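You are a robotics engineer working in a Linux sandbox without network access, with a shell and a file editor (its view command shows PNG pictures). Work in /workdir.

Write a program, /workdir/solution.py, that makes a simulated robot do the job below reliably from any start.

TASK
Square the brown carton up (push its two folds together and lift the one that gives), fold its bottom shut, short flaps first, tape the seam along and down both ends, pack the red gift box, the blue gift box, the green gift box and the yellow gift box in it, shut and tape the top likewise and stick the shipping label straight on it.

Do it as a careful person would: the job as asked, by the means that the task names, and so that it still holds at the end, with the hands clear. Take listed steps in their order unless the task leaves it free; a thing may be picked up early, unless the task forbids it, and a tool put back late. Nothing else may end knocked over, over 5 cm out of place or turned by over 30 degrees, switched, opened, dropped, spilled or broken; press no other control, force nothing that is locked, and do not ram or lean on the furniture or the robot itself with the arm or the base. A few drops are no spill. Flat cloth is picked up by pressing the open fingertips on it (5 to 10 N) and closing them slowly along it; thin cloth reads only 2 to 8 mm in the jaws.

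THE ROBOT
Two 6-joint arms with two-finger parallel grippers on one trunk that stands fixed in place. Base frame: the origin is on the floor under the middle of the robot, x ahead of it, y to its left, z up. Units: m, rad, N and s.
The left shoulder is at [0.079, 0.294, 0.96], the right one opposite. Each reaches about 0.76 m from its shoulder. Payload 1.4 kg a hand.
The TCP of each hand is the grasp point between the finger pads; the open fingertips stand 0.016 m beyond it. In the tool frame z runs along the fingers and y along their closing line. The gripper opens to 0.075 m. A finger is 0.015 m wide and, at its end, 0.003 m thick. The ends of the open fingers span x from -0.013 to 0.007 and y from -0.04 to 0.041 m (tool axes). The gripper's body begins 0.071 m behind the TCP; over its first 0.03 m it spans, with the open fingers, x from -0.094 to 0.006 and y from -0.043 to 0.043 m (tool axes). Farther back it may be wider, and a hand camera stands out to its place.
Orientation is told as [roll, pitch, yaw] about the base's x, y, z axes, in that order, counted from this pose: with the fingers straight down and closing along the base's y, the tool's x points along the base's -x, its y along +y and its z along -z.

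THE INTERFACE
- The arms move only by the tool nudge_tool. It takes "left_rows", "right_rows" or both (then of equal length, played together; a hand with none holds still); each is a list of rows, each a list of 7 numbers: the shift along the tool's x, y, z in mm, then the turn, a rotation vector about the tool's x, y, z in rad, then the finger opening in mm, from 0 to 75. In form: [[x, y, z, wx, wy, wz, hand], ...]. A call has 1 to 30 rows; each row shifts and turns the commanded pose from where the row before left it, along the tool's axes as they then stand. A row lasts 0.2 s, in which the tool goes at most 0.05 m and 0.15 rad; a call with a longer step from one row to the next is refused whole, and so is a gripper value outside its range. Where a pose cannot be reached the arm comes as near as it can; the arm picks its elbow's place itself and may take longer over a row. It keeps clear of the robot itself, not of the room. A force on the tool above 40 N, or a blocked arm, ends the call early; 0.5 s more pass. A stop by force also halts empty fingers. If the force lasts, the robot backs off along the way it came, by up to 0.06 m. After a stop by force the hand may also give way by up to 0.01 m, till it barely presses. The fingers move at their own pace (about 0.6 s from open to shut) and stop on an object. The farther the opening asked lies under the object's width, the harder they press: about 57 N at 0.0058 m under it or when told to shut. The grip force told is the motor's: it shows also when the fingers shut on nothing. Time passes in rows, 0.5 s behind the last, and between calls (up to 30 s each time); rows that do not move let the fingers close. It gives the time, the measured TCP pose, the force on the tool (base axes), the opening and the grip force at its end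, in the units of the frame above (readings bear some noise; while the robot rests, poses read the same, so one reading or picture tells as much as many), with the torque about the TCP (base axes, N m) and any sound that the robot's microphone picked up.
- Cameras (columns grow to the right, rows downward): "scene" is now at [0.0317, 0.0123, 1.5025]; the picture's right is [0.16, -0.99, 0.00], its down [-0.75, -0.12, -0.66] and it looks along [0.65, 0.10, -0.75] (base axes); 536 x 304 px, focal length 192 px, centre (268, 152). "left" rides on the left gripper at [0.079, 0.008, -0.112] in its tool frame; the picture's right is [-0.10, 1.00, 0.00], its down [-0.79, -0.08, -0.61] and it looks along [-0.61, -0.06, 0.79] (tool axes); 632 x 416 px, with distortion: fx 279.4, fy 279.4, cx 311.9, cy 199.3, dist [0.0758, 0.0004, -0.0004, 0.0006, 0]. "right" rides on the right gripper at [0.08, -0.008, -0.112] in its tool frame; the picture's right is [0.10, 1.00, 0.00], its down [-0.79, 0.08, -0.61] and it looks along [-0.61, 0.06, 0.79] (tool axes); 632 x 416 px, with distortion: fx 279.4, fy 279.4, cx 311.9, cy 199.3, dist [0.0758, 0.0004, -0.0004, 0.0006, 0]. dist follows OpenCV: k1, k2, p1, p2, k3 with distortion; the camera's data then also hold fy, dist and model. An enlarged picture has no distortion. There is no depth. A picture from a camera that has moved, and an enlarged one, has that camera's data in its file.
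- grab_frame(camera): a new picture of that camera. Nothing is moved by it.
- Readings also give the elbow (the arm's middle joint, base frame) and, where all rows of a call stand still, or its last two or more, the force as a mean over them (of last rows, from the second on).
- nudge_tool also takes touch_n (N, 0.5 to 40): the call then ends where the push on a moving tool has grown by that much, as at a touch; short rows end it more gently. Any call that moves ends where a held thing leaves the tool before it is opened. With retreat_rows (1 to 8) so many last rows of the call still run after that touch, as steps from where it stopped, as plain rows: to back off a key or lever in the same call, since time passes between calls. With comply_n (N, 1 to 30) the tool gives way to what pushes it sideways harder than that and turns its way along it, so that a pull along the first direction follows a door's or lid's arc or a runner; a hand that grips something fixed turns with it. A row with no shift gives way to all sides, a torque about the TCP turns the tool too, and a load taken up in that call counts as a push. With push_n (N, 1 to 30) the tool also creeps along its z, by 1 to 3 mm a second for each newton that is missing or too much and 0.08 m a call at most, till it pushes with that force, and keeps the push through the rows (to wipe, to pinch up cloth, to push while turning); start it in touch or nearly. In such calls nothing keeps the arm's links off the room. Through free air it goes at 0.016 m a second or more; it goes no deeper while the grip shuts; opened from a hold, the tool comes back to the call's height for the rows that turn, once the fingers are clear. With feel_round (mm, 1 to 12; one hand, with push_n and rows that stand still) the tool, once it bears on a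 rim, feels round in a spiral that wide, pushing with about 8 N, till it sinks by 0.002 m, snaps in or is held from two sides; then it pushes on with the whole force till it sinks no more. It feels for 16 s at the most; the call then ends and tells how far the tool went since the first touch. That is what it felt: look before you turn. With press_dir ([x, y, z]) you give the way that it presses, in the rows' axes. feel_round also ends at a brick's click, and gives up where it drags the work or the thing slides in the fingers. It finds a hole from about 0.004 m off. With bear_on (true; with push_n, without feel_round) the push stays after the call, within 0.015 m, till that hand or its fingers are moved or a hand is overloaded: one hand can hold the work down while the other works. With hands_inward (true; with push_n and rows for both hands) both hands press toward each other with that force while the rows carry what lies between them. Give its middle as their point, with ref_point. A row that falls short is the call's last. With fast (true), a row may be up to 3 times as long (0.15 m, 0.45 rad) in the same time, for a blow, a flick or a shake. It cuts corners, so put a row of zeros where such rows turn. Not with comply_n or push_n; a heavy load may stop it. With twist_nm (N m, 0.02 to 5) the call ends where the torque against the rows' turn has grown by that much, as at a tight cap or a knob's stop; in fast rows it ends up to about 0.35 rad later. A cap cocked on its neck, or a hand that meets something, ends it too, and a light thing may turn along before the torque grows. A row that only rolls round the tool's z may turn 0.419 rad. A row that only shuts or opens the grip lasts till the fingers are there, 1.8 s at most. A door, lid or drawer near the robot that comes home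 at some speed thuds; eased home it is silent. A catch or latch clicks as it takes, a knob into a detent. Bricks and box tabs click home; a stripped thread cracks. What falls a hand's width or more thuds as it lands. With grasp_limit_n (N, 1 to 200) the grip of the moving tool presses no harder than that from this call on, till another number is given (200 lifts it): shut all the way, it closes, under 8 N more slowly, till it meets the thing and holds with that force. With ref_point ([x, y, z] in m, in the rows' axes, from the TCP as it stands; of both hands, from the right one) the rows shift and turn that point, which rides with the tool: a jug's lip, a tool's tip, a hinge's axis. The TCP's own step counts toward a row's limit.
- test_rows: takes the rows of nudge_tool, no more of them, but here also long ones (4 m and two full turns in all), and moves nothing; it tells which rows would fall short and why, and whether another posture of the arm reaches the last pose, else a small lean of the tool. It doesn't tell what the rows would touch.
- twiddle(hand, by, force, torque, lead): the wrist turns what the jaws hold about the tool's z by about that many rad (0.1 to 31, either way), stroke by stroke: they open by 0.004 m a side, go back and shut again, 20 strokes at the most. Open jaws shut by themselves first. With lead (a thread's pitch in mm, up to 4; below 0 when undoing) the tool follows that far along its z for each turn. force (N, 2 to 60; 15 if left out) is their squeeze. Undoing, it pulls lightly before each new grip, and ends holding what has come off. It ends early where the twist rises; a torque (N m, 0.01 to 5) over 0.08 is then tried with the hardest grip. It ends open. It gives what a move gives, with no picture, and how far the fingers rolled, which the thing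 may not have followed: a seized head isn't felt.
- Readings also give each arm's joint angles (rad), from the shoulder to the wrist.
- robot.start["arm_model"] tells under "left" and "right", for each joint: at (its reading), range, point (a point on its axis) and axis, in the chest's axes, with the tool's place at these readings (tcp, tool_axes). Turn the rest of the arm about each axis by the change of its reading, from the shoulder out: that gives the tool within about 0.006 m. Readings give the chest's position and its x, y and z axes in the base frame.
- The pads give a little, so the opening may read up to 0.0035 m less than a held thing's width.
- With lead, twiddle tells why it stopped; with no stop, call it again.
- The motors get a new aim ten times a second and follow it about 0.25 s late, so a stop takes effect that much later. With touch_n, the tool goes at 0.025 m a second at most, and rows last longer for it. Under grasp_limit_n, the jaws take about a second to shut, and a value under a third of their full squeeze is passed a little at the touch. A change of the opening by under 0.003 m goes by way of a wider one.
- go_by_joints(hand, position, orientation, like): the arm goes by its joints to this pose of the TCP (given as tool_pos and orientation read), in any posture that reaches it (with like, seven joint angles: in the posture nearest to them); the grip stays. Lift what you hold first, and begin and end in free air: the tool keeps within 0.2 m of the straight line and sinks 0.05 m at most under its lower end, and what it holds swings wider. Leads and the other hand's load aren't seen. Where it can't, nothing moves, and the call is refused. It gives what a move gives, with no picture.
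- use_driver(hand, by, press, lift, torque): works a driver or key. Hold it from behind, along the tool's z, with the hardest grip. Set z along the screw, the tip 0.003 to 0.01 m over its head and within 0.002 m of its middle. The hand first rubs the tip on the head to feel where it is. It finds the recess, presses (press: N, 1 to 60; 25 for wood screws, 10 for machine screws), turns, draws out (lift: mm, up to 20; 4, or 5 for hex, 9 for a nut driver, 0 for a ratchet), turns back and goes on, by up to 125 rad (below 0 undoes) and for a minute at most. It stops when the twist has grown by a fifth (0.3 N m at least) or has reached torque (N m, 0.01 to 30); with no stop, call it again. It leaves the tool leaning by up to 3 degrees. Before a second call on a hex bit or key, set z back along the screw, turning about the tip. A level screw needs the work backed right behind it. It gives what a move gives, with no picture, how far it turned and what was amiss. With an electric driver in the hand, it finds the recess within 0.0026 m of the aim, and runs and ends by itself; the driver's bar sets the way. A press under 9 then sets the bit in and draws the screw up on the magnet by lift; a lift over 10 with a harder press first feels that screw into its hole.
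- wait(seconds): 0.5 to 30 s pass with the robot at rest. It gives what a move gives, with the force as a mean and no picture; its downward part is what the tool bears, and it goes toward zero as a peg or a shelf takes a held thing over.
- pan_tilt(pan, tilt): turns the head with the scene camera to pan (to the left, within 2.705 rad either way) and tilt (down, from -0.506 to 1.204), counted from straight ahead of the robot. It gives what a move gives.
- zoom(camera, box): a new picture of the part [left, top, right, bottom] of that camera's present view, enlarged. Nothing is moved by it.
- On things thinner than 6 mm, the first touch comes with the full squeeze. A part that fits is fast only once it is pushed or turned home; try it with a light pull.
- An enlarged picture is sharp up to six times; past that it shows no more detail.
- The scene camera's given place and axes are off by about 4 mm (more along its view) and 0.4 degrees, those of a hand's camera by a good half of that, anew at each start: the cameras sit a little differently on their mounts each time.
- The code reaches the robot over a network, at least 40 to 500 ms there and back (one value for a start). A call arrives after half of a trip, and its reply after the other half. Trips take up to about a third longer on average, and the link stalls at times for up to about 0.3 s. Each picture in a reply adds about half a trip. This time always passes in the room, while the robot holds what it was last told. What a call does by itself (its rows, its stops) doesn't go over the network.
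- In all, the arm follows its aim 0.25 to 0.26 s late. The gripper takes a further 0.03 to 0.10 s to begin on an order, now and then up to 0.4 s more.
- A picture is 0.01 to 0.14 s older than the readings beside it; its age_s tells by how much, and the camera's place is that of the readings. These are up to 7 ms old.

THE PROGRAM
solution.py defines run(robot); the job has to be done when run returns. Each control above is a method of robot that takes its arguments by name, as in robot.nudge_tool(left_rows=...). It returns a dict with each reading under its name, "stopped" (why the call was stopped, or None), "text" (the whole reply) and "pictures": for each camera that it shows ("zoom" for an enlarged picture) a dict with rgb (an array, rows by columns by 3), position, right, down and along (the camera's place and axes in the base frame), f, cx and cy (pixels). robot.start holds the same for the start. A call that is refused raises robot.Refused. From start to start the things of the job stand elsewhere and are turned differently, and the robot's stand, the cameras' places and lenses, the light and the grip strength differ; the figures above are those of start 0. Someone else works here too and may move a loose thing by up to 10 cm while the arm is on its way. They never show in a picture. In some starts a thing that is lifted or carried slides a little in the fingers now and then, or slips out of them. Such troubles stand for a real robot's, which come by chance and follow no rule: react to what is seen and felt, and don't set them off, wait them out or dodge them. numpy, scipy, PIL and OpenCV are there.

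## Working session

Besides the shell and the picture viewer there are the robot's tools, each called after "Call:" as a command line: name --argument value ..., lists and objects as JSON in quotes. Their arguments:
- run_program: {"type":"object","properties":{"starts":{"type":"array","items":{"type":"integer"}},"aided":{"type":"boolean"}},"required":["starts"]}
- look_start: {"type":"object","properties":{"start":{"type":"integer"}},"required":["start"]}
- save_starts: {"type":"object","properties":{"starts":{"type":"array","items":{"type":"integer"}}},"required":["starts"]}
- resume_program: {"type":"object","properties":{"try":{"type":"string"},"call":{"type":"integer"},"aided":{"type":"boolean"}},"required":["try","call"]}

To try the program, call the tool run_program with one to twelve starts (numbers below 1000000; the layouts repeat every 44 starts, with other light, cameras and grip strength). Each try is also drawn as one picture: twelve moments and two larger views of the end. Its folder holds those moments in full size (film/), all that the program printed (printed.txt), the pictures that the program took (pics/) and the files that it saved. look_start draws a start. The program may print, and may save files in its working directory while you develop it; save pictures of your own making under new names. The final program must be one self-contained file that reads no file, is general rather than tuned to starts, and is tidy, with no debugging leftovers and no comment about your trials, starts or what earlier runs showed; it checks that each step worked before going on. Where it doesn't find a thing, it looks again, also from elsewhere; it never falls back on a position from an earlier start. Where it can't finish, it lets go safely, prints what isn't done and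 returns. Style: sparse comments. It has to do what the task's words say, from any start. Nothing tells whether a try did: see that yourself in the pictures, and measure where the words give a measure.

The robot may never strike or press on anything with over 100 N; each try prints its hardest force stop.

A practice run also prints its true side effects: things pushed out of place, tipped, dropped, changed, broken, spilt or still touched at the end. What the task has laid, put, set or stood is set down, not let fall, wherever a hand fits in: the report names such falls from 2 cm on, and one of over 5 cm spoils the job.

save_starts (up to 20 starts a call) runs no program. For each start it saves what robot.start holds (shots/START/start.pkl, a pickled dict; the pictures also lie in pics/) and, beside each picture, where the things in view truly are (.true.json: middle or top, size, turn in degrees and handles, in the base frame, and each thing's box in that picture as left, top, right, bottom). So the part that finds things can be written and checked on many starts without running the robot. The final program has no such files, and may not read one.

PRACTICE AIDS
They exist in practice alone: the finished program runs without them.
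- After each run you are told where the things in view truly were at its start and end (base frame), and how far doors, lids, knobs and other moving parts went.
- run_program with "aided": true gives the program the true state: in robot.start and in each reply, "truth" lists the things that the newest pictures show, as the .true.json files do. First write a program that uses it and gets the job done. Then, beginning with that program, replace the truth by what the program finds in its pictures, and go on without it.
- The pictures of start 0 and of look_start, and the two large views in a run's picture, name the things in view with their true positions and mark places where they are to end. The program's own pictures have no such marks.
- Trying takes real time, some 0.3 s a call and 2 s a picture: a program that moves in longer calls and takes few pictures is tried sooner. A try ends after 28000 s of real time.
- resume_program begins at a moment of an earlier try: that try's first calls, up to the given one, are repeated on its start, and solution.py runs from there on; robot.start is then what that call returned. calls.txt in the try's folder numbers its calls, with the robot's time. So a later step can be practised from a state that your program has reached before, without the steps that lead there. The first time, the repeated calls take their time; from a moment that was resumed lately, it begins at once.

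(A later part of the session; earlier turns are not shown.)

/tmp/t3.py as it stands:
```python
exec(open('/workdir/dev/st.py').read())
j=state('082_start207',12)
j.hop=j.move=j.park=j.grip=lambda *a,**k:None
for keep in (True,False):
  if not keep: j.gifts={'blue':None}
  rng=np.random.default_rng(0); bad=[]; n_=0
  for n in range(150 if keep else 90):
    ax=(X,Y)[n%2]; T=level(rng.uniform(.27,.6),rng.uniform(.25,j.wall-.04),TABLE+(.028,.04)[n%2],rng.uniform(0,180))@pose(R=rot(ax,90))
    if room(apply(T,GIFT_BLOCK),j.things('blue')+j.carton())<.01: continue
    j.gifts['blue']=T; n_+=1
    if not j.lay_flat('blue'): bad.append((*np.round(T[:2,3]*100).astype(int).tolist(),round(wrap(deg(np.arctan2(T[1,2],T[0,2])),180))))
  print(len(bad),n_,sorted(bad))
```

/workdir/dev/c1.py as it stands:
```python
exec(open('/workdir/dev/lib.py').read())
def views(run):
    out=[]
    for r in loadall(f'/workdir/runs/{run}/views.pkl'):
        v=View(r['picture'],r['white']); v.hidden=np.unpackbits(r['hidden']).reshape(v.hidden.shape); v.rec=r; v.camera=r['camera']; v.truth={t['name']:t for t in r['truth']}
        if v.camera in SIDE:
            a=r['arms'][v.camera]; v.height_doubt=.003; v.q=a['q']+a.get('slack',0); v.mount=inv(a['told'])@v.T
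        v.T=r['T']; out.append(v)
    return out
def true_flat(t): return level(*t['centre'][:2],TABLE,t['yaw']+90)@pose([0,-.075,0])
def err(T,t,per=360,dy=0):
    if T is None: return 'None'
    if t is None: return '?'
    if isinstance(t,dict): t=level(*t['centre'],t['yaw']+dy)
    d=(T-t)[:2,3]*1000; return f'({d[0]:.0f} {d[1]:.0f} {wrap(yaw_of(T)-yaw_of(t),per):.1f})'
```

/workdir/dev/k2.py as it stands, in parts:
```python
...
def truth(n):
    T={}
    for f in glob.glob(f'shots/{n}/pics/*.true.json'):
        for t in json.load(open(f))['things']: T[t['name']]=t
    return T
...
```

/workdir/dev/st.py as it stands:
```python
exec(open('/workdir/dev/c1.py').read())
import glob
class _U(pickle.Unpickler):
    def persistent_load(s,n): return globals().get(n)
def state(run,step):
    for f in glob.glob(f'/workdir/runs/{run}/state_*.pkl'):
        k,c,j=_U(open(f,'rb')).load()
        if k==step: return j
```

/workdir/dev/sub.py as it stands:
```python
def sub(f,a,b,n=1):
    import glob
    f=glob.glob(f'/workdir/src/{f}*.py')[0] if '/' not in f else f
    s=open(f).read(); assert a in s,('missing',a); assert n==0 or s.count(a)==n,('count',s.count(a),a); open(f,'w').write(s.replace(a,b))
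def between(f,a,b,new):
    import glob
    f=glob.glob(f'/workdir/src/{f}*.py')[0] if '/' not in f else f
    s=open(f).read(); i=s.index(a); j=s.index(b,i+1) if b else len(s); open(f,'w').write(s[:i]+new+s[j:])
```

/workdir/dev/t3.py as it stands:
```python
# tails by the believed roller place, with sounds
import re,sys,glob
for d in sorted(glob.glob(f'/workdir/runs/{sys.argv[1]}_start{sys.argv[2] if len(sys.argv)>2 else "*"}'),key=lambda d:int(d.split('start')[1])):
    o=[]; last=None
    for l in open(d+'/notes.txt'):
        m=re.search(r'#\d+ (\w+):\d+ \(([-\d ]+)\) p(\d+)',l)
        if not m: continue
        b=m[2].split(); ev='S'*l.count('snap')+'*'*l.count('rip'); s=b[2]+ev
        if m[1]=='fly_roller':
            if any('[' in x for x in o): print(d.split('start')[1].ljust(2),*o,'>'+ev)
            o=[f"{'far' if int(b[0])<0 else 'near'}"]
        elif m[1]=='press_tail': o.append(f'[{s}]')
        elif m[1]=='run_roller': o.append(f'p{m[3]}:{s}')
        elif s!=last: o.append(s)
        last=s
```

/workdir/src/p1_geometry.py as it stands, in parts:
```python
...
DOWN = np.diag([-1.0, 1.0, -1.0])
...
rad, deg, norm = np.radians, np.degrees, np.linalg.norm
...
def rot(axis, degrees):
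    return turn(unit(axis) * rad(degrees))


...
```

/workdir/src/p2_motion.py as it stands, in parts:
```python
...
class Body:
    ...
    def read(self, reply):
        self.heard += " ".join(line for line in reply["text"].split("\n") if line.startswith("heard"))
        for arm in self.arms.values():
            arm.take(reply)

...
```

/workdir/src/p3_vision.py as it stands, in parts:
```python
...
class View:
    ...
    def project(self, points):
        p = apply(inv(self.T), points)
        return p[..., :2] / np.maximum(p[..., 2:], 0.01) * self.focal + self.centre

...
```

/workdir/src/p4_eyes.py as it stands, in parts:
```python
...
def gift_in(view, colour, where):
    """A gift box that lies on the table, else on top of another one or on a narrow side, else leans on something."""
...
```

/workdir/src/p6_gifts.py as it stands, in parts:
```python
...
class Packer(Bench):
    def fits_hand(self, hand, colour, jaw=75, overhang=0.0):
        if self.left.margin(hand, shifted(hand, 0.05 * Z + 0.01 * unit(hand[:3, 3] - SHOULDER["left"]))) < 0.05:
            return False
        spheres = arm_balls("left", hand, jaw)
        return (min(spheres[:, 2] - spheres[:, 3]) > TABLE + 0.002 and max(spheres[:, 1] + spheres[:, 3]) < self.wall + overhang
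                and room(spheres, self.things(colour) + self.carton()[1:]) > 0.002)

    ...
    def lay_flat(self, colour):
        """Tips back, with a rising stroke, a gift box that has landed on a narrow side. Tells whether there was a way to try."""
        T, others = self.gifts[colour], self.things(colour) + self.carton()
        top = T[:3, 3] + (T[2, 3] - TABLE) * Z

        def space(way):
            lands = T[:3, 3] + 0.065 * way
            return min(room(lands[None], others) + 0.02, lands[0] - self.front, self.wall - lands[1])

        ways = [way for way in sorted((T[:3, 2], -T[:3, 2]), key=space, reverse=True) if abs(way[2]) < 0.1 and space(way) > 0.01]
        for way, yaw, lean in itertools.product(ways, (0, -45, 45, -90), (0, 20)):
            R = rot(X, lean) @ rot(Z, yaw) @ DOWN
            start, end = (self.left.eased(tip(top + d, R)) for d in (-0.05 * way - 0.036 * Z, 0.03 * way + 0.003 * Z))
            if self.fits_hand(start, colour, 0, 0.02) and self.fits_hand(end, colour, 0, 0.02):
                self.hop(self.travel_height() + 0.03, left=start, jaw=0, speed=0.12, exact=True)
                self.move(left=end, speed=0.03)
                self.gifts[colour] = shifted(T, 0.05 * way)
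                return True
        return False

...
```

```bash
cd /workdir; cp solution_079.py solution.py; sed 's/ B(.*//' runs/086_start207/notes.txt | grep "lay_flat\|## gift\|pre\|==" | cut -c1-150 | head -26
```

```text
pre {'name': 'blue gift box', 'centre': [0.329, 0.324, 0.768], 'size': [0.056, 0.08, 0.032], 'yaw': 99.0, 'tilt': 90, 'foot_top_z': [0.74, 0.796]}
== 12 pack the blue gift box @428 886s
 #439 lay_flat:1223 l(374 323 757) e(-5 1 -3) F(-1 0 -1) w0
 #440 lay_flat:1224 l(297 322 797) e(-3 -1 -2) F(2 -1 -1) w0
  ## gift after (280 323 768) ('(256 326 756)', -4.0, 0)
== end @463 957s
```

```bash
cd /workdir; cat > /tmp/e.py <<'E'
exec(open('/workdir/dev/sub.py').read())
sub('p6','''        for way, yaw, lean in itertools.product(ways, (0, -45, 45, -90), (0, 20)):
            R = rot(X, lean) @ rot(Z, yaw) @ DOWN
''','''        for way, pitch, yaw, lean in itertools.product(ways, (0, 20, 30, 45), (0, -45, 45, -90, 90), (0, 20)):
            R = rot(X, lean) @ rot(Y, -pitch) @ rot(Z, yaw) @ DOWN
''')
sub('p6','if self.fits_hand(start, colour, 0, 0.02) and','if self.fits_hand(start, None, 0, 0.02) and')
E
python3 /tmp/e.py; python3 /tmp/t3.py
cat > /tmp/t5.py <<'E'
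exec(open('/workdir/dev/st.py').read())
n=0
for run in sys.argv[1:]:
    seen=set()
    for v in views(run):
        if v.camera!='scene' or not v.rec['by'].startswith('find:') or v.focal[0]<700: continue
        for k,t in v.truth.items():
            if 'gift' not in k or 'goal' in k: continue
            c=k.split()[0]; px=v.project(np.array(t['centre']))
            key=(c,*np.round(px/40),*np.round(t['centre'],2))
            if key in seen or norm(px-(268,152))>120: continue
            seen.add(key); T=gift_in(v,c,lambda T:True); n+=1
            if T is None or abs(T[2,2])<.9 or norm(T[:3,3]-t['centre'])>.016: print(run,v.rec['call'],c,t['centre'],t['tilt'],None if T is None else (T[:3,3],round(T[2,2],2)))
print(n)
E
R=$(ls -d runs/082_start1* | xargs -n1 basename); R2=$(ls -d runs/072_* | xargs -n1 basename); (timeout 400 python3 /tmp/t5.py $R > /tmp/o1 2>&1 &  timeout 400 python3 /tmp/t5.py $R2 > /tmp/o2 2>&1; wait); cat /tmp/o1 /tmp/o2
```

```text
3 79 [(40, 50, 76), (43, 47, 78), (51, 41, 20)]
2 89 [(43, 47, 78), (58, 49, -87)]
82
072_start104 132 blue [0.304, 0.506, 0.756] 0 (array([0.2906, 0.5148, 0.756 ]), np.float64(1.0))
103
```

```bash
cd /workdir; cat src/p*.py > solution.py; python3 -c "
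import ast;ast.parse(open('solution.py').read())"; python3 -m pyflakes solution.py 2>/dev/null | head; cp solution.py solution_087.py; rm -rf src_bak_087; cp -r src src_bak_087; wc -l solution.py
```

```text
2123 solution.py
```

Call:
run_program --starts '[187,188,189,190,191,192,193,194,195,196,197,198]'

```text
start 187: the program ran to its end; ended at 1365 s after 641 calls; force stops 0; side effects: none; picture: runs/087_start187/film.png
truly, at the start (base frame, m): brown carton middle [0.419, 0.139, 0.742], turned -79.0 degrees; red gift box middle [0.342, 0.477, 0.756], turned 157.0 degrees; brown carton inside top [0.381, 0.132, 0.818], turned -79.0 degrees; blue gift box middle [0.198, 0.501, 0.756], turned 155.0 degrees; green gift box middle [0.359, 0.362, 0.756], turned 118.0 degrees; yellow gift box middle [0.518, 0.314, 0.756], turned 89.0 degrees; shipping label middle [0.555, -0.182, 0.815], turned -108.0 degrees; brown carton back bottom flap middle [0.365, -0.024, 0.751], turned to 0.0 degrees (shut 90.0, open 0.0); brown carton front bottom flap middle [0.337, 0.124, 0.742], turned to 0.0 degrees (shut 90.0, open 0.0); brown carton left bottom flap middle [0.334, 0.159, 0.748], turned to 0.0 degrees (shut 90.0, open 0.0); brown carton back wall middle [0.447, -0.008, 0.751], turned to 178.0 degrees (shut 90.0, open 0.0); brown carton left wall middle [0.413, 0.174, 0.748], turned to 2.0 degrees (shut 90.0, open 0.0); brown carton back top flap middle [0.53, 0.008, 0.751], turned to 0.0 degrees (shut 90.0, open 0.0); brown carton front top flap middle [0.502, 0.155, 0.742], turned to 0.0 degrees (shut 90.0, open 0.0); brown carton left top flap middle [0.491, 0.189, 0.748], turned to 0.0 degrees (shut 90.0, open 0.0); label feeder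 middle [0.58, -0.19, 0.777], turned -108.0 degrees
truly, at the end (base frame, m): brown carton middle [0.333, 0.131, 0.787], turned 28.0 degrees; blue gift box middle [0.303, 0.062, 0.763], turned -63.0 degrees; yellow gift box middle [0.38, 0.106, 0.762], turned -60.0 degrees; shipping label middle [0.386, 0.038, 0.835], turned -63.0 degrees; red tape gun middle [0.349, -0.357, 0.769], turned 1.0 degrees; brown carton front top flap middle [0.351, 0.097, 0.833], turned to 90.2 degrees (shut 90.0, open 0.0)
truly, parts that move: brown carton back bottom flap turns from 90 (shut) to 0 (open) degrees: 0 at the start, -1.5 to 90.3 on the way, 90 at the end; brown carton front bottom flap turns from 90 (shut) to 0 (open) degrees: 0 at the start, -1.5 to 90.3 on the way, 90 at the end; brown carton left bottom flap turns from 90 (shut) to 0 (open) degrees: 0 at the start, 0 to 137.6 on the way, 89.7 at the end; brown carton back wall turns from 90 (shut) to 0 (open) degrees: 178 at the start, 45 to 178 on the way, 91.9 at the end; brown carton left wall turns from 90 (shut) to 0 (open) degrees: 2 at the start, 2 to 135 on the way, 88.1 at the end; brown carton back top flap turns from 90 (shut) to 0 (open) degrees: 0 at the start, -1.4 to 90.3 on the way, 90.2 at the end; brown carton front top flap turns from 90 (shut) to 0 (open) degrees: 0 at the start, -2.1 to 90.3 on the way, 90.2 at the end; brown carton left top flap turns from 90 (shut) to 0 (open) degrees: 0 at the start, -1.7 to 122.4 on the way, 89.9 at the end
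The carton is packed, taped and labelled.

start 188: the program ran to its end; ended at 1348 s after 651 calls; force stops 0; side effects: none; picture: runs/087_start188/film.png
truly, at the start (base frame, m): brown carton middle [0.395, 0.012, 0.742], turned -54.0 degrees; red gift box middle [0.596, 0.286, 0.756], turned -5.0 degrees; brown carton inside top [0.363, -0.012, 0.818], turned -54.0 degrees; blue gift box middle [0.408, 0.386, 0.756], turned 61.0 degrees; green gift box middle [0.578, 0.137, 0.756], turned -175.0 degrees; yellow gift box middle [0.453, 0.242, 0.756], turned 13.0 degrees; shipping label middle [0.705, -0.258, 0.815], turned -104.0 degrees; red tape gun middle [0.534, -0.468, 0.769], turned 2.0 degrees; brown carton right bottom flap middle [0.439, -0.185, 0.744], turned to -0.0 degrees (shut 90.0, open 0.0); brown carton back bottom flap middle [0.415, -0.159, 0.751], turned to 0.0 degrees (shut 90.0, open 0.0); brown carton back wall middle [0.483, -0.11, 0.751], turned to 178.0 degrees (shut 90.0, open 0.0)
truly, at the end (base frame, m): brown carton middle [0.374, 0.069, 0.787], turned 21.0 degrees; yellow gift box middle [0.417, 0.036, 0.762], turned -68.0 degrees; shipping label middle [0.417, -0.029, 0.835], turned -69.0 degrees
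truly, parts that move: brown carton right bottom flap turns from 90 (shut) to 0 (open) degrees: -0 at the start, -0 to 139.5 on the way, 89.7 at the end; brown carton back bottom flap turns from 90 (shut) to 0 (open) degrees: 0 at the start, 0 to 90.3 on the way, 90 at the end; brown carton back wall turns from 90 (shut) to 0 (open) degrees: 178 at the start, 45 to 178 on the way, 92.5 at the end; brown carton left bottom flap turns from 90 (shut) to 0 (open) degrees: 0 at the start, 0 to 134.4 on the way, 89.7 at the end; brown carton front bottom flap turns from 90 (shut) to 0 (open) degrees: 0 at the start, -0.1 to 90.3 on the way, 90 at the end; brown carton left wall turns from 90 (shut) to 0 (open) degrees: 2 at the start, 2 to 135 on the way, 87.5 at the end; brown carton left top flap turns from 90 (shut) to 0 (open) degrees: 0 at the start, -2.4 to 122.4 on the way, 89.9 at the end; brown carton front top flap turns from 90 (shut) to 0 (open) degrees: 0 at the start, -2.6 to 90.3 on the way, 90.2 at the end
The carton is packed, taped and labelled.

start 189: the program ran to its end; ended at 1552 s after 758 calls; force stops 0; side effects: none; picture: runs/087_start189/film.png
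truly, at the start (base frame, m): brown carton middle [0.322, -0.05, 0.742], turned -84.0 degrees; red gift box middle [0.496, -0.046, 0.756], turned 135.0 degrees; brown carton inside top [0.282, -0.054, 0.818], turned -84.0 degrees; blue gift box middle [0.363, 0.355, 0.756], turned -177.0 degrees; green gift box middle [0.253, 0.146, 0.756], turned -178.0 degrees; yellow gift box middle [0.399, 0.222, 0.756], turned -74.0 degrees; shipping label middle [0.633, -0.345, 0.815], turned -125.0 degrees; red tape gun middle [0.357, -0.455, 0.769], turned 28.0 degrees; brown carton left wall middle [0.318, -0.015, 0.748], turned to 2.0 degrees (shut 90.0, open 0.0); brown carton left top flap middle [0.398, -0.007, 0.748], turned to 0.0 degrees (shut 90.0, open 0.0); brown carton left bottom flap middle [0.239, -0.023, 0.748], turned to 0.0 degrees (shut 90.0, open 0.0); brown carton front top flap middle [0.405, -0.041, 0.742], turned to 0.0 degrees (shut 90.0, open 0.0); brown carton front bottom flap middle [0.238, -0.058, 0.742], turned to 0.0 degrees (shut 90.0, open 0.0); brown carton right wall middle [0.34, -0.234, 0.744], turned to 2.0 degrees (shut 90.0, open 0.0); brown carton right bottom flap middle [0.261, -0.242, 0.744], turned to -0.0 degrees (shut 90.0, open 0.0); brown carton right top flap middle [0.42, -0.226, 0.744], turned to -0.0 degrees (shut 90.0, open 0.0)
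truly, at the end (base frame, m): brown carton middle [0.372, 0.069, 0.787], turned 22.0 degrees; red gift box middle [0.355, -0.059, 0.763], turned -72.0 degrees; yellow gift box middle [0.414, 0.04, 0.762], turned 110.0 degrees; shipping label middle [0.413, -0.026, 0.835], turned -68.0 degrees; red tape gun middle [0.356, -0.45, 0.769], turned 28.0 degrees
truly, parts that move: brown carton left wall turns from 90 (shut) to 0 (open) degrees: 2 at the start, 2 to 135 on the way, 89.6 at the end; brown carton left top flap turns from 90 (shut) to 0 (open) degrees: 0 at the start, -1.4 to 120 on the way, 89.9 at the end; brown carton left bottom flap turns from 90 (shut) to 0 (open) degrees: 0 at the start, 0 to 134 on the way, 89.7 at the end; brown carton front top flap turns from 90 (shut) to 0 (open) degrees: 0 at the start, -2.9 to 90.3 on the way, 90.2 at the end; brown carton front bottom flap turns from 90 (shut) to 0 (open) degrees: 0 at the start, 0 to 90.3 on the way, 90 at the end; brown carton right wall turns from 90 (shut) to 0 (open) degrees: 2 at the start, 2 to 92.8 on the way, 89.6 at the end; brown carton right bottom flap turns from 90 (shut) to 0 (open) degrees: -0 at the start, -0 to 132.1 on the way, 89.7 at the end; brown carton right top flap turns from 90 (shut) to 0 (open) degrees: -0 at the start, -0.6 to 122.7 on the way, 90 at the end
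Could not lay the tape gun down after the top: a move was stopped (stopped in row 4 (right hand): the arm was blocked; the commanded pose is now the measured one).
The carton is packed, taped and labelled.

start 190: the program ran to its end; ended at 1283 s after 569 calls; force stops 0; side effects: none; picture: runs/087_start190/film.png
truly, at the start (base frame, m): brown carton middle [0.358, -0.016, 0.742], turned -113.0 degrees; red gift box middle [0.251, 0.195, 0.756], turned -155.0 degrees; brown carton inside top [0.322, -0.001, 0.818], turned -113.0 degrees; blue gift box middle [0.261, 0.391, 0.756], turned 46.0 degrees; green gift box middle [0.402, 0.288, 0.756], turned 61.0 degrees; yellow gift box middle [0.535, 0.324, 0.756], turned 74.0 degrees; shipping label middle [0.671, -0.269, 0.815], turned -92.0 degrees; red tape gun middle [0.475, -0.455, 0.769], turned 2.0 degrees; brown carton left bottom flap middle [0.299, 0.048, 0.748], turned to 0.0 degrees (shut 90.0, open 0.0); brown carton right top flap middle [0.358, -0.218, 0.744], turned to -0.0 degrees (shut 90.0, open 0.0); brown carton right wall middle [0.285, -0.186, 0.744], turned to 2.0 degrees (shut 90.0, open 0.0); brown carton back top flap middle [0.376, -0.187, 0.751], turned to 0.0 degrees (shut 90.0, open 0.0); brown carton front bottom flap middle [0.281, 0.017, 0.742], turned to 0.0 degrees (shut 90.0, open 0.0); brown carton left wall middle [0.372, 0.016, 0.748], turned to 2.0 degrees (shut 90.0, open 0.0); brown carton back wall middle [0.299, -0.154, 0.751], turned to 178.0 degrees (shut 90.0, open 0.0); brown carton right bottom flap middle [0.211, -0.154, 0.744], turned to -0.0 degrees (shut 90.0, open 0.0)
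truly, at the end (base frame, m): brown carton middle [0.373, 0.078, 0.787], turned 20.0 degrees; yellow gift box middle [0.408, 0.043, 0.762], turned -68.0 degrees; shipping label middle [0.409, -0.021, 0.836], turned -69.0 degrees
truly, parts that move: brown carton left bottom flap turns from 90 (shut) to 0 (open) degrees: 0 at the start, 0 to 132.3 on the way, 89.7 at the end; brown carton right top flap turns from 90 (shut) to 0 (open) degrees: -0 at the start, -1.4 to 120.5 on the way, 89.7 at the end; brown carton right wall turns from 90 (shut) to 0 (open) degrees: 2 at the start, 2 to 135 on the way, 87.4 at the end; brown carton back top flap turns from 90 (shut) to 0 (open) degrees: 0 at the start, -0.8 to 90.3 on the way, 89.7 at the end; brown carton front bottom flap turns from 90 (shut) to 0 (open) degrees: 0 at the start, -0.3 to 90.3 on the way, 90 at the end; brown carton left wall turns from 90 (shut) to 0 (open) degrees: 2 at the start, 2 to 135 on the way, 87.4 at the end; brown carton back wall turns from 90 (shut) to 0 (open) degrees: 178 at the start, 45 to 178 on the way, 92.6 at the end; brown carton right bottom flap turns from 90 (shut) to 0 (open) degrees: -0 at the start, -0 to 130.3 on the way, 89.7 at the end
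The carton is packed, taped and labelled.

start 191: the program ran to its end; ended at 1252 s after 605 calls; force stops 0; side effects: none; picture: runs/087_start191/film.png
truly, at the start (base frame, m): brown carton middle [0.43, -0.124, 0.742], turned -87.0 degrees; red gift box middle [0.334, 0.204, 0.756], turned -107.0 degrees; brown carton inside top [0.391, -0.127, 0.818], turned -87.0 degrees; blue gift box middle [0.352, 0.327, 0.756], turned 143.0 degrees; green gift box middle [0.666, 0.028, 0.756], turned 139.0 degrees; yellow gift box middle [0.508, 0.363, 0.756], turned 138.0 degrees; shipping label middle [0.68, -0.37, 0.815], turned -90.0 degrees; brown carton right bottom flap middle [0.361, -0.314, 0.744], turned to -0.0 degrees (shut 90.0, open 0.0); brown carton back bottom flap middle [0.355, -0.279, 0.751], turned to 0.0 degrees (shut 90.0, open 0.0); red tape gun middle [0.484, -0.481, 0.769], turned 10.0 degrees; brown carton back wall middle [0.439, -0.274, 0.751], turned to 178.0 degrees (shut 90.0, open 0.0); brown carton left bottom flap middle [0.348, -0.094, 0.748], turned to 0.0 degrees (shut 90.0, open 0.0); brown carton left wall middle [0.428, -0.089, 0.748], turned to 2.0 degrees (shut 90.0, open 0.0); brown carton left top flap middle [0.508, -0.085, 0.748], turned to 0.0 degrees (shut 90.0, open 0.0); brown carton front bottom flap middle [0.347, -0.129, 0.742], turned to 0.0 degrees (shut 90.0, open 0.0); brown carton back top flap middle [0.523, -0.269, 0.751], turned to 0.0 degrees (shut 90.0, open 0.0)
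truly, at the end (base frame, m): brown carton middle [0.368, 0.078, 0.787], turned 23.0 degrees; yellow gift box middle [0.411, 0.045, 0.762], turned -66.0 degrees; shipping label middle [0.408, -0.014, 0.835], turned -68.0 degrees; brown carton front top flap middle [0.383, 0.043, 0.833], turned to 90.2 degrees (shut 90.0, open 0.0)
truly, parts that move: brown carton right bottom flap turns from 90 (shut) to 0 (open) degrees: -0 at the start, -0 to 132.4 on the way, 89.7 at the end; brown carton back bottom flap turns from 90 (shut) to 0 (open) degrees: 0 at the start, 0 to 90.3 on the way, 90 at the end; brown carton back wall turns from 90 (shut) to 0 (open) degrees: 178 at the start, 45 to 178 on the way, 92.5 at the end; brown carton left bottom flap turns from 90 (shut) to 0 (open) degrees: 0 at the start, 0 to 133.8 on the way, 89.7 at the end; brown carton left wall turns from 90 (shut) to 0 (open) degrees: 2 at the start, 2 to 135 on the way, 87.5 at the end; brown carton left top flap turns from 90 (shut) to 0 (open) degrees: 0 at the start, -1.8 to 122.5 on the way, 89.9 at the end; brown carton front bottom flap turns from 90 (shut) to 0 (open) degrees: 0 at the start, -0.6 to 90.3 on the way, 90 at the end; brown carton back top flap turns from 90 (shut) to 0 (open) degrees: 0 at the start, -2.6 to 90.3 on the way, 90.3 at the end
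The carton is packed, taped and labelled.

start 192: the program ran to its end; ended at 1130 s after 561 calls; force stops 0; side effects: none; picture: runs/087_start192/film.png
truly, at the start (base frame, m): brown carton middle [0.374, 0.057, 0.742], turned -14.0 degrees; red gift box middle [0.617, 0.303, 0.756], turned -86.0 degrees; brown carton inside top [0.364, 0.019, 0.818], turned -14.0 degrees; blue gift box middle [0.339, 0.305, 0.756], turned 81.0 degrees; green gift box middle [0.501, 0.222, 0.756], turned -14.0 degrees; yellow gift box middle [0.52, 0.392, 0.756], turned 78.0 degrees; shipping label middle [0.717, -0.185, 0.815], turned -100.0 degrees; brown carton left top flap middle [0.36, 0.143, 0.748], turned to 0.0 degrees (shut 90.0, open 0.0); brown carton left bottom flap middle [0.32, -0.011, 0.748], turned to 0.0 degrees (shut 90.0, open 0.0); brown carton front top flap middle [0.395, 0.138, 0.742], turned to 0.0 degrees (shut 90.0, open 0.0); brown carton front bottom flap middle [0.353, -0.024, 0.742], turned to 0.0 degrees (shut 90.0, open 0.0); brown carton left wall middle [0.34, 0.066, 0.748], turned to 2.0 degrees (shut 90.0, open 0.0); brown carton back bottom flap middle [0.499, -0.061, 0.751], turned to 0.0 degrees (shut 90.0, open 0.0); brown carton back top flap middle [0.54, 0.101, 0.751], turned to 0.0 degrees (shut 90.0, open 0.0); brown carton back wall middle [0.519, 0.02, 0.751], turned to 178.0 degrees (shut 90.0, open 0.0); red tape gun middle [0.493, -0.259, 0.769], turned 25.0 degrees
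truly, at the end (base frame, m): brown carton middle [0.374, 0.069, 0.787], turned 22.0 degrees; green gift box middle [0.449, -0.027, 0.762], turned 115.0 degrees; yellow gift box middle [0.417, 0.039, 0.762], turned -69.0 degrees; shipping label middle [0.717, -0.185, 0.815], turned -100.0 degrees; brown carton front top flap middle [0.386, 0.041, 0.857], turned to 51.7 degrees (shut 90.0, open 0.0)
truly, parts that move: brown carton left top flap turns from 90 (shut) to 0 (open) degrees: 0 at the start, -1.6 to 122.2 on the way, 88.7 at the end; brown carton left bottom flap turns from 90 (shut) to 0 (open) degrees: 0 at the start, 0 to 135 on the way, 89.7 at the end; brown carton front top flap turns from 90 (shut) to 0 (open) degrees: 0 at the start, -2.2 to 88.2 on the way, 51.7 at the end; brown carton front bottom flap turns from 90 (shut) to 0 (open) degrees: 0 at the start, -0.7 to 90.3 on the way, 90 at the end; brown carton left wall turns from 90 (shut) to 0 (open) degrees: 2 at the start, 2 to 135 on the way, 87.5 at the end; brown carton back bottom flap turns from 90 (shut) to 0 (open) degrees: 0 at the start, 0 to 90.3 on the way, 90 at the end; brown carton back top flap turns from 90 (shut) to 0 (open) degrees: 0 at the start, -1.9 to 90.3 on the way, 70.4 at the end; brown carton back wall turns from 90 (shut) to 0 (open) degrees: 178 at the start, 45 to 178 on the way, 92.5 at the end
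Could not tape the top: the tape gun is not to be seen.
Could not tape the top: a long flap does not fold.
Could not tape the top: a long flap does not fold.
Could not tape the top: a long flap does not fold.
Not done: tape the top; lay the tape gun down after the top; lay the label on; press the label down; put the tape gun back

start 193: the program ran to its end; ended at 1208 s after 600 calls; force stops 0; side effects: none; picture: runs/087_start193/film.png
truly, at the start (base frame, m): brown carton middle [0.419, -0.134, 0.742], turned -70.0 degrees; red gift box middle [0.566, 0.156, 0.756], turned -67.0 degrees; brown carton inside top [0.382, -0.148, 0.818], turned -70.0 degrees; blue gift box middle [0.446, 0.224, 0.756], turned 6.0 degrees; green gift box middle [0.33, 0.236, 0.756], turned -166.0 degrees; yellow gift box middle [0.432, 0.063, 0.756], turned -154.0 degrees; shipping label middle [0.645, -0.384, 0.815], turned -97.0 degrees; brown carton left bottom flap middle [0.332, -0.129, 0.748], turned to 0.0 degrees (shut 90.0, open 0.0); brown carton front bottom flap middle [0.341, -0.164, 0.742], turned to 0.0 degrees (shut 90.0, open 0.0); brown carton left wall middle [0.407, -0.102, 0.748], turned to 2.0 degrees (shut 90.0, open 0.0); brown carton back bottom flap middle [0.393, -0.304, 0.751], turned to 0.0 degrees (shut 90.0, open 0.0); brown carton back wall middle [0.472, -0.275, 0.751], turned to 178.0 degrees (shut 90.0, open 0.0); brown carton left top flap middle [0.482, -0.074, 0.748], turned to 0.0 degrees (shut 90.0, open 0.0); brown carton front top flap middle [0.498, -0.105, 0.742], turned to 0.0 degrees (shut 90.0, open 0.0); brown carton back top flap middle [0.55, -0.246, 0.751], turned to 0.0 degrees (shut 90.0, open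 0.0)
truly, at the end (base frame, m): brown carton middle [0.376, 0.081, 0.787], turned 23.0 degrees; blue gift box middle [0.342, 0.02, 0.763], turned -68.0 degrees; yellow gift box middle [0.42, 0.052, 0.762], turned 115.0 degrees; shipping label middle [0.42, -0.01, 0.835], turned -67.0 degrees
truly, parts that move: brown carton left bottom flap turns from 90 (shut) to 0 (open) degrees: 0 at the start, 0 to 138.4 on the way, 89.7 at the end; brown carton front bottom flap turns from 90 (shut) to 0 (open) degrees: 0 at the start, -1 to 90.3 on the way, 90 at the end; brown carton left wall turns from 90 (shut) to 0 (open) degrees: 2 at the start, 2 to 135 on the way, 88.1 at the end; brown carton back bottom flap turns from 90 (shut) to 0 (open) degrees: 0 at the start, 0 to 90.3 on the way, 90 at the end; brown carton back wall turns from 90 (shut) to 0 (open) degrees: 178 at the start, 45 to 178 on the way, 91.9 at the end; brown carton left top flap turns from 90 (shut) to 0 (open) degrees: 0 at the start, -1.4 to 119.6 on the way, 90 at the end; brown carton front top flap turns from 90 (shut) to 0 (open) degrees: 0 at the start, -3.2 to 90.3 on the way, 90.2 at the end; brown carton back top flap turns from 90 (shut) to 0 (open) degrees: 0 at the start, -2.6 to 90.3 on the way, 90.3 at the end
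The carton is packed, taped and labelled.

start 194: the program ran to its end; ended at 1269 s after 580 calls; force stops 0; side effects: none; picture: runs/087_start194/film.png
truly, at the start (base frame, m): brown carton middle [0.439, -0.082, 0.742], turned -66.0 degrees; red gift box middle [0.575, 0.373, 0.756], turned 149.0 degrees; brown carton inside top [0.403, -0.097, 0.818], turned -66.0 degrees; blue gift box middle [0.401, 0.245, 0.756], turned 33.0 degrees; green gift box middle [0.677, 0.068, 0.756], turned 125.0 degrees; yellow gift box middle [0.508, 0.123, 0.756], turned -36.0 degrees; shipping label middle [0.749, -0.417, 0.815], turned -74.0 degrees; brown carton left bottom flap middle [0.352, -0.082, 0.748], turned to 0.0 degrees (shut 90.0, open 0.0); brown carton front bottom flap middle [0.362, -0.115, 0.742], turned to 0.0 degrees (shut 90.0, open 0.0); brown carton left wall middle [0.425, -0.049, 0.748], turned to 2.0 degrees (shut 90.0, open 0.0); brown carton back bottom flap middle [0.422, -0.252, 0.751], turned to 0.0 degrees (shut 90.0, open 0.0); brown carton back wall middle [0.499, -0.219, 0.751], turned to 178.0 degrees (shut 90.0, open 0.0); brown carton left top flap middle [0.498, -0.017, 0.748], turned to 0.0 degrees (shut 90.0, open 0.0); brown carton front top flap middle [0.516, -0.048, 0.742], turned to 0.0 degrees (shut 90.0, open 0.0); brown carton back top flap middle [0.576, -0.185, 0.751], turned to 0.0 degrees (shut 90.0, open 0.0)
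truly, at the end (base frame, m): brown carton middle [0.366, 0.078, 0.787], turned 20.0 degrees; yellow gift box middle [0.409, 0.046, 0.762], turned 112.0 degrees; shipping label middle [0.402, -0.018, 0.835], turned -70.0 degrees
truly, parts that move: brown carton left bottom flap turns from 90 (shut) to 0 (open) degrees: 0 at the start, 0 to 128.5 on the way, 89.7 at the end; brown carton front bottom flap turns from 90 (shut) to 0 (open) degrees: 0 at the start, -0.6 to 90.3 on the way, 90 at the end; brown carton left wall turns from 90 (shut) to 0 (open) degrees: 2 at the start, 2 to 135 on the way, 87.5 at the end; brown carton back bottom flap turns from 90 (shut) to 0 (open) degrees: 0 at the start, 0 to 90.3 on the way, 90 at the end; brown carton back wall turns from 90 (shut) to 0 (open) degrees: 178 at the start, 45 to 178 on the way, 92.5 at the end; brown carton left top flap turns from 90 (shut) to 0 (open) degrees: 0 at the start, -2.2 to 118.5 on the way, 89.9 at the end; brown carton front top flap turns from 90 (shut) to 0 (open) degrees: 0 at the start, -2.4 to 90.3 on the way, 90.2 at the end; brown carton back top flap turns from 90 (shut) to 0 (open) degrees: 0 at the start, -1.4 to 90.3 on the way, 90.2 at the end
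The carton is packed, taped and labelled.

start 195: the program ran to its end; ended at 1125 s after 526 calls; force stops 0; side effects: none; picture: runs/087_start195/film.png
truly, at the start (base frame, m): brown carton middle [0.452, 0.032, 0.742], turned -59.0 degrees; red gift box middle [0.376, 0.362, 0.756], turned 80.0 degrees; brown carton inside top [0.418, 0.011, 0.818], turned -59.0 degrees; blue gift box middle [0.423, 0.517, 0.756], turned -86.0 degrees; green gift box middle [0.584, 0.299, 0.756], turned 147.0 degrees; yellow gift box middle [0.56, 0.471, 0.756], turned -171.0 degrees; shipping label middle [0.696, -0.289, 0.815], turned -84.0 degrees; brown carton left bottom flap middle [0.365, 0.021, 0.748], turned to 0.0 degrees (shut 90.0, open 0.0); brown carton front bottom flap middle [0.379, -0.011, 0.742], turned to 0.0 degrees (shut 90.0, open 0.0); brown carton left wall middle [0.434, 0.062, 0.748], turned to 2.0 degrees (shut 90.0, open 0.0); brown carton back bottom flap middle [0.456, -0.14, 0.751], turned to 0.0 degrees (shut 90.0, open 0.0); brown carton left top flap middle [0.503, 0.102, 0.748], turned to 0.0 degrees (shut 90.0, open 0.0); brown carton front top flap middle [0.524, 0.074, 0.742], turned to 0.0 degrees (shut 90.0, open 0.0); brown carton back wall middle [0.528, -0.097, 0.751], turned to 178.0 degrees (shut 90.0, open 0.0); brown carton back top flap middle [0.6, -0.055, 0.751], turned to 0.0 degrees (shut 90.0, open 0.0)
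truly, at the end (base frame, m): brown carton middle [0.379, 0.072, 0.787], turned 20.0 degrees; yellow gift box middle [0.423, 0.04, 0.762], turned 111.0 degrees; shipping label middle [0.418, -0.022, 0.835], turned -69.0 degrees; red tape gun middle [0.464, -0.431, 0.769], turned 10.0 degrees
truly, parts that move: brown carton left bottom flap turns from 90 (shut) to 0 (open) degrees: 0 at the start, 0 to 134.7 on the way, 89.7 at the end; brown carton front bottom flap turns from 90 (shut) to 0 (open) degrees: 0 at the start, 0 to 90.3 on the way, 90 at the end; brown carton left wall turns from 90 (shut) to 0 (open) degrees: 2 at the start, 2 to 135 on the way, 87.4 at the end; brown carton back bottom flap turns from 90 (shut) to 0 (open) degrees: 0 at the start, 0 to 90.3 on the way, 90 at the end; brown carton left top flap turns from 90 (shut) to 0 (open) degrees: 0 at the start, -1.9 to 118.3 on the way, 89.9 at the end; brown carton front top flap turns from 90 (shut) to 0 (open) degrees: 0 at the start, -3.6 to 90.3 on the way, 90.2 at the end; brown carton back wall turns from 90 (shut) to 0 (open) degrees: 178 at the start, 45 to 178 on the way, 92.6 at the end; brown carton back top flap turns from 90 (shut) to 0 (open) degrees: 0 at the start, -1.4 to 90.3 on the way, 90.2 at the end
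The carton is packed, taped and labelled.

start 196: the program ran to its end; ended at 1238 s after 609 calls; force stops 0; side effects: none; picture: runs/087_start196/film.png
truly, at the start (base frame, m): brown carton middle [0.365, 0.101, 0.742], turned -98.0 degrees; red gift box middle [0.591, 0.386, 0.756], turned 73.0 degrees; brown carton inside top [0.326, 0.107, 0.818], turned -98.0 degrees; blue gift box middle [0.355, 0.352, 0.756], turned 108.0 degrees; green gift box middle [0.586, 0.501, 0.756], turned 16.0 degrees; yellow gift box middle [0.592, 0.224, 0.756], turned 48.0 degrees; shipping label middle [0.659, -0.251, 0.815], turned -117.0 degrees; brown carton back bottom flap middle [0.262, -0.036, 0.751], turned to 0.0 degrees (shut 90.0, open 0.0); brown carton back wall middle [0.345, -0.047, 0.751], turned to 178.0 degrees (shut 90.0, open 0.0); brown carton front bottom flap middle [0.282, 0.113, 0.742], turned to 0.0 degrees (shut 90.0, open 0.0); brown carton left bottom flap middle [0.29, 0.147, 0.748], turned to 0.0 degrees (shut 90.0, open 0.0); brown carton back top flap middle [0.428, -0.058, 0.751], turned to 0.0 degrees (shut 90.0, open 0.0); brown carton left wall middle [0.369, 0.136, 0.748], turned to 2.0 degrees (shut 90.0, open 0.0); brown carton front top flap middle [0.448, 0.09, 0.742], turned to 0.0 degrees (shut 90.0, open 0.0); brown carton left top flap middle [0.449, 0.126, 0.748], turned to 0.0 degrees (shut 90.0, open 0.0); red tape gun middle [0.428, -0.267, 0.769], turned 12.0 degrees
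truly, at the end (base frame, m): brown carton middle [0.375, 0.074, 0.787], turned 20.0 degrees; red gift box middle [0.359, -0.054, 0.763], turned -74.0 degrees; yellow gift box middle [0.421, 0.049, 0.763], turned -67.0 degrees; shipping label middle [0.414, -0.023, 0.836], turned -69.0 degrees; red tape gun middle [0.422, -0.268, 0.769], turned 11.0 degrees
truly, parts that move: brown carton back bottom flap turns from 90 (shut) to 0 (open) degrees: 0 at the start, -1.5 to 90.3 on the way, 90 at the end; brown carton back wall turns from 90 (shut) to 0 (open) degrees: 178 at the start, 45 to 178 on the way, 92.6 at the end; brown carton front bottom flap turns from 90 (shut) to 0 (open) degrees: 0 at the start, -1.4 to 90.3 on the way, 90 at the end; brown carton left bottom flap turns from 90 (shut) to 0 (open) degrees: 0 at the start, 0 to 128.2 on the way, 89.7 at the end; brown carton back top flap turns from 90 (shut) to 0 (open) degrees: 0 at the start, -0.8 to 90.3 on the way, 89.8 at the end; brown carton left wall turns from 90 (shut) to 0 (open) degrees: 2 at the start, 2 to 135 on the way, 87.4 at the end; brown carton front top flap turns from 90 (shut) to 0 (open) degrees: 0 at the start, -3.5 to 89.5 on the way, 89.4 at the end; brown carton left top flap turns from 90 (shut) to 0 (open) degrees: 0 at the start, -1.7 to 121.9 on the way, 89.7 at the end
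The carton is packed, taped and labelled.

start 197: the program ran to its end; ended at 1220 s after 573 calls; force stops 0; side effects: none; picture: runs/087_start197/film.png
truly, at the start (base frame, m): brown carton middle [0.429, 0.088, 0.742], turned -78.0 degrees; red gift box middle [0.576, 0.277, 0.756], turned 131.0 degrees; brown carton inside top [0.39, 0.08, 0.818], turned -78.0 degrees; blue gift box middle [0.493, 0.463, 0.756], turned 111.0 degrees; green gift box middle [0.696, 0.013, 0.756], turned 160.0 degrees; yellow gift box middle [0.696, 0.312, 0.756], turned 105.0 degrees; shipping label middle [0.814, -0.167, 0.815], turned -109.0 degrees; brown carton left bottom flap middle [0.343, 0.106, 0.748], turned to 0.0 degrees (shut 90.0, open 0.0); brown carton back bottom flap middle [0.378, -0.075, 0.751], turned to 0.0 degrees (shut 90.0, open 0.0); brown carton left wall middle [0.422, 0.123, 0.748], turned to 2.0 degrees (shut 90.0, open 0.0); brown carton front bottom flap middle [0.347, 0.071, 0.742], turned to 0.0 degrees (shut 90.0, open 0.0); brown carton back wall middle [0.46, -0.058, 0.751], turned to 178.0 degrees (shut 90.0, open 0.0); brown carton left top flap middle [0.5, 0.139, 0.748], turned to 0.0 degrees (shut 90.0, open 0.0); brown carton front top flap middle [0.511, 0.106, 0.742], turned to 0.0 degrees (shut 90.0, open 0.0); brown carton back top flap middle [0.542, -0.041, 0.751], turned to 0.0 degrees (shut 90.0, open 0.0)
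truly, at the end (base frame, m): brown carton middle [0.383, 0.072, 0.787], turned 22.0 degrees; yellow gift box middle [0.428, 0.042, 0.763], turned -67.0 degrees; shipping label middle [0.424, -0.022, 0.835], turned -68.0 degrees
truly, parts that move: brown carton left bottom flap turns from 90 (shut) to 0 (open) degrees: 0 at the start, 0 to 133.7 on the way, 89.7 at the end; brown carton back bottom flap turns from 90 (shut) to 0 (open) degrees: 0 at the start, 0 to 90.3 on the way, 90 at the end; brown carton left wall turns from 90 (shut) to 0 (open) degrees: 2 at the start, 2 to 135 on the way, 88.9 at the end; brown carton front bottom flap turns from 90 (shut) to 0 (open) degrees: 0 at the start, -3.6 to 90.3 on the way, 90 at the end; brown carton back wall turns from 90 (shut) to 0 (open) degrees: 178 at the start, 45 to 178 on the way, 91.1 at the end; brown carton left top flap turns from 90 (shut) to 0 (open) degrees: 0 at the start, -1.8 to 119.4 on the way, 89.9 at the end; brown carton front top flap turns from 90 (shut) to 0 (open) degrees: 0 at the start, -3.7 to 90.3 on the way, 90.2 at the end; brown carton back top flap turns from 90 (shut) to 0 (open) degrees: 0 at the start, -1.7 to 90.3 on the way, 90.2 at the end
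The carton is packed, taped and labelled.

start 198: the program ran to its end; ended at 1266 s after 570 calls; force stops 0; side effects: none; picture: runs/087_start198/film.png
truly, at the start (base frame, m): brown carton middle [0.422, -0.099, 0.742], turned -72.0 degrees; red gift box middle [0.342, 0.268, 0.756], turned 60.0 degrees; brown carton inside top [0.384, -0.112, 0.818], turned -72.0 degrees; blue gift box middle [0.549, 0.268, 0.756], turned -153.0 degrees; green gift box middle [0.68, 0.008, 0.756], turned 48.0 degrees; yellow gift box middle [0.471, 0.15, 0.756], turned 5.0 degrees; shipping label middle [0.655, -0.342, 0.815], turned -94.0 degrees; brown carton right bottom flap middle [0.403, -0.3, 0.744], turned to -0.0 degrees (shut 90.0, open 0.0); brown carton back bottom flap middle [0.389, -0.268, 0.751], turned to 0.0 degrees (shut 90.0, open 0.0); red tape gun middle [0.51, -0.559, 0.769], turned 26.0 degrees; brown carton back wall middle [0.468, -0.242, 0.751], turned to 178.0 degrees (shut 90.0, open 0.0); brown carton front bottom flap middle [0.342, -0.126, 0.742], turned to 0.0 degrees (shut 90.0, open 0.0); brown carton left bottom flap middle [0.335, -0.091, 0.748], turned to 0.0 degrees (shut 90.0, open 0.0); brown carton back top flap middle [0.548, -0.216, 0.751], turned to 0.0 degrees (shut 90.0, open 0.0)
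truly, at the end (base frame, m): brown carton middle [0.366, 0.073, 0.787], turned 20.0 degrees; yellow gift box middle [0.404, 0.038, 0.762], turned -67.0 degrees; shipping label middle [0.407, -0.021, 0.835], turned -69.0 degrees
truly, parts that move: brown carton right bottom flap turns from 90 (shut) to 0 (open) degrees: -0 at the start, -0 to 130.5 on the way, 89.7 at the end; brown carton back bottom flap turns from 90 (shut) to 0 (open) degrees: 0 at the start, 0 to 90.3 on the way, 90 at the end; brown carton back wall turns from 90 (shut) to 0 (open) degrees: 178 at the start, 45 to 178 on the way, 91.9 at the end; brown carton front bottom flap turns from 90 (shut) to 0 (open) degrees: 0 at the start, -1.1 to 90.3 on the way, 90 at the end; brown carton left bottom flap turns from 90 (shut) to 0 (open) degrees: 0 at the start, 0 to 134.6 on the way, 89.7 at the end; brown carton back top flap turns from 90 (shut) to 0 (open) degrees: 0 at the start, -2.7 to 90.3 on the way, 90.2 at the end; brown carton left wall turns from 90 (shut) to 0 (open) degrees: 2 at the start, 2 to 135 on the way, 88.1 at the end; brown carton left top flap turns from 90 (shut) to 0 (open) degrees: 0 at the start, -2.8 to 120.7 on the way, 89.9 at the end
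The carton is packed, taped and labelled.
```

```bash
cd /workdir; cat src/p7_fold.py | sed -n '/def straddle/,$p'; ls runs/087_start192/pics | grep png | tail -60 | tr '\n' ' '; sed -n '/def fold_long_flap(/,/def straddle/p' src/p7_fold.py
```

```text
    def straddle(self, up):
        return self.left.eased(self.box @ resting([-0.005, 0, HINGE[1] + 0.002 + up], rot(Z, -45) @ rot(Y, -50) @ DOWN))

    def hold_shut(self):
        """Presses both long flaps down with the open left fingers, which stay there."""
        self.swing(left=self.straddle(0.07), jaw=75)
        self.move(left=self.straddle(0), speed=0.04, push={"left": -10 * Z}, rest=2)

    def shut_again(self):
        """Long flaps that no tape holds yet spring up when they are let go."""
        view = self.eyes.zoom(self.carton(), 0.08)
        self.upper = max(SHUT, SPRUNG, key=lambda upper: fit_on_table(view, {"card": carton_parts(upper, self.lower)}, self.box, (30, 16, 8, 4))[1])
        self.find_box()
        if self.upper.min() < 90:
            self.fold_long_flaps()
        else:
            self.hold_shut()

    def fold_long_flaps(self):
        if self.upper[LONG_FLAP["right"]] < 35:
            self.start_long_flap()
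        else:
            self.swing(**both(self.beside_flap), jaw=0)
        self.crease_long_flap("right")
        self.move(right=self.on_flap("right", 0.04, 0.06, along=0.055), speed=0.08)
        self.move(right=[self.on_flap("right", *at, along=0.055) for at in ((0.037, 0.03), (0.043, 0.005))], speed=0.04, push={"right": [-2 * Z, -7 * Z]})
        self.upper = np.maximum(self.upper, (90, -90, 90, 90))
        self.find_box(hands_free=False)
        self.crease_long_flap("left")
        self.hold_shut()
        self.swing(right=[self.on_flap("right", 0, 0.06), self.on_flap("right", -0.1, 0.06)])
        self.upper = SHUT
        self.park("right")
        if not self.find_box(hands_free=False) or abs(self.left.miss[2]) > 0.012:
            raise Trouble("the flaps do not lie flat")
373_zoom.png 376_zoom.png 378_zoom.png 386_zoom.png 387_zoom.png 388_zoom.png 389_zoom.png 390_zoom.png 391_zoom.png 393_left.png 402_zoom.png 411_zoom.png 412_zoom.png 413_zoom.png 414_zoom.png 417_left.png 425_zoom.png 434_zoom.png 435_zoom.png 436_zoom.png 439_left.png 447_zoom.png 456_zoom.png 457_zoom.png 459_left.png 468_zoom.png 477_zoom.png 479_zoom.png 488_zoom.png 490_zoom.png 498_zoom.png 502_zoom.png 514_zoom.png 525_zoom.png 526_zoom.png 528_right.png 537_right.png 547_zoom.png 548_zoom.png 550_right.png 561_right.png 563_zoom.png 565_scene.png 566_zoom.png 568_scene.png 569_zoom.png 570_zoom.png 572_scene.png 574_scene.png 575_zoom.png 577_scene.png 582_zoom.png 583_zoom.png 584_zoom.png 593_zoom.png 594_zoom.png 595_zoom.png 605_zoom.png 606_zoom.png 607_zoom.png     def fold_long_flap(self, side, end, rest=0):
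        """Leads a long flap over by pressing on its edge, which also keeps the carton from sliding."""
        def push(angle):
            down = min(9.0, 4 / max(sin(angle), 0.01))
            return self.box[:3, :3] @ vec(0, -SIDE[side] * (4 - down * sin(angle)) / cos(angle), -down)

        arm, start = self.arms[side], self.upper[LONG_FLAP[side]]
        if not arm.push.any():
            self.move(**{side: self.on_edge(side, start, 0.018)})
            self.move(**{side: self.on_edge(side, start)}, speed=0.03, push={side: push(start) * Z})
        angles = np.linspace(start, end, 2 + int(abs(end - start) / 10))[1:]
        self.move(**{side: [self.on_edge(side, a) for a in angles]}, speed=0.03, push={side: [push(a) for a in angles]}, rest=rest)
        if not -0.02 < arm.miss[2] < 0.017:
            raise Trouble("a long flap does not fold")
        self.bend(side, end)

    def bend(self, side, angle):
        self.upper = np.where(np.arange(4) == LONG_FLAP[side], angle, self.upper)

    def crease_long_flap(self, side):
        self.fold_long_flap(side, 87, rest=20)
        self.move(**{side: [self.on_edge(side, 65), self.on_edge(side, 45, 0.015)]}, speed=0.08)
        self.bend(side, 48)

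    def start_long_flap(self):
        """The left fingers lie across both short flaps and keep them down until the right long flap is over them."""
        R = rot(Z, np.clip(23 - yaw_of(self.box), 0, 10)) @ rot(Y, -38) @ rot(Z, 180) @ DOWN
        bar = lambda y, up: self.box @ tip([0.056, y, HINGE[0] - 0.012 + up], R)
        self.swing(left=bar(0.02, 0.115), right=self.beside_flap("right"), jaw=0, exact=True)
        self.confirm_box()
        self.move(left=[bar(0.02, 0.035), bar(0.032, 0)], speed=0.04, exact=True)
        self.fold_long_flap("right", 42)
        self.move(left=[bar(0.026, 0.035), bar(0.026, 0.115)], speed=0.06)
        self.swing(left=[self.on_flap("left", -0.04, 0.11, 10), self.beside_flap("left")])

    def straddle(self, up):
```

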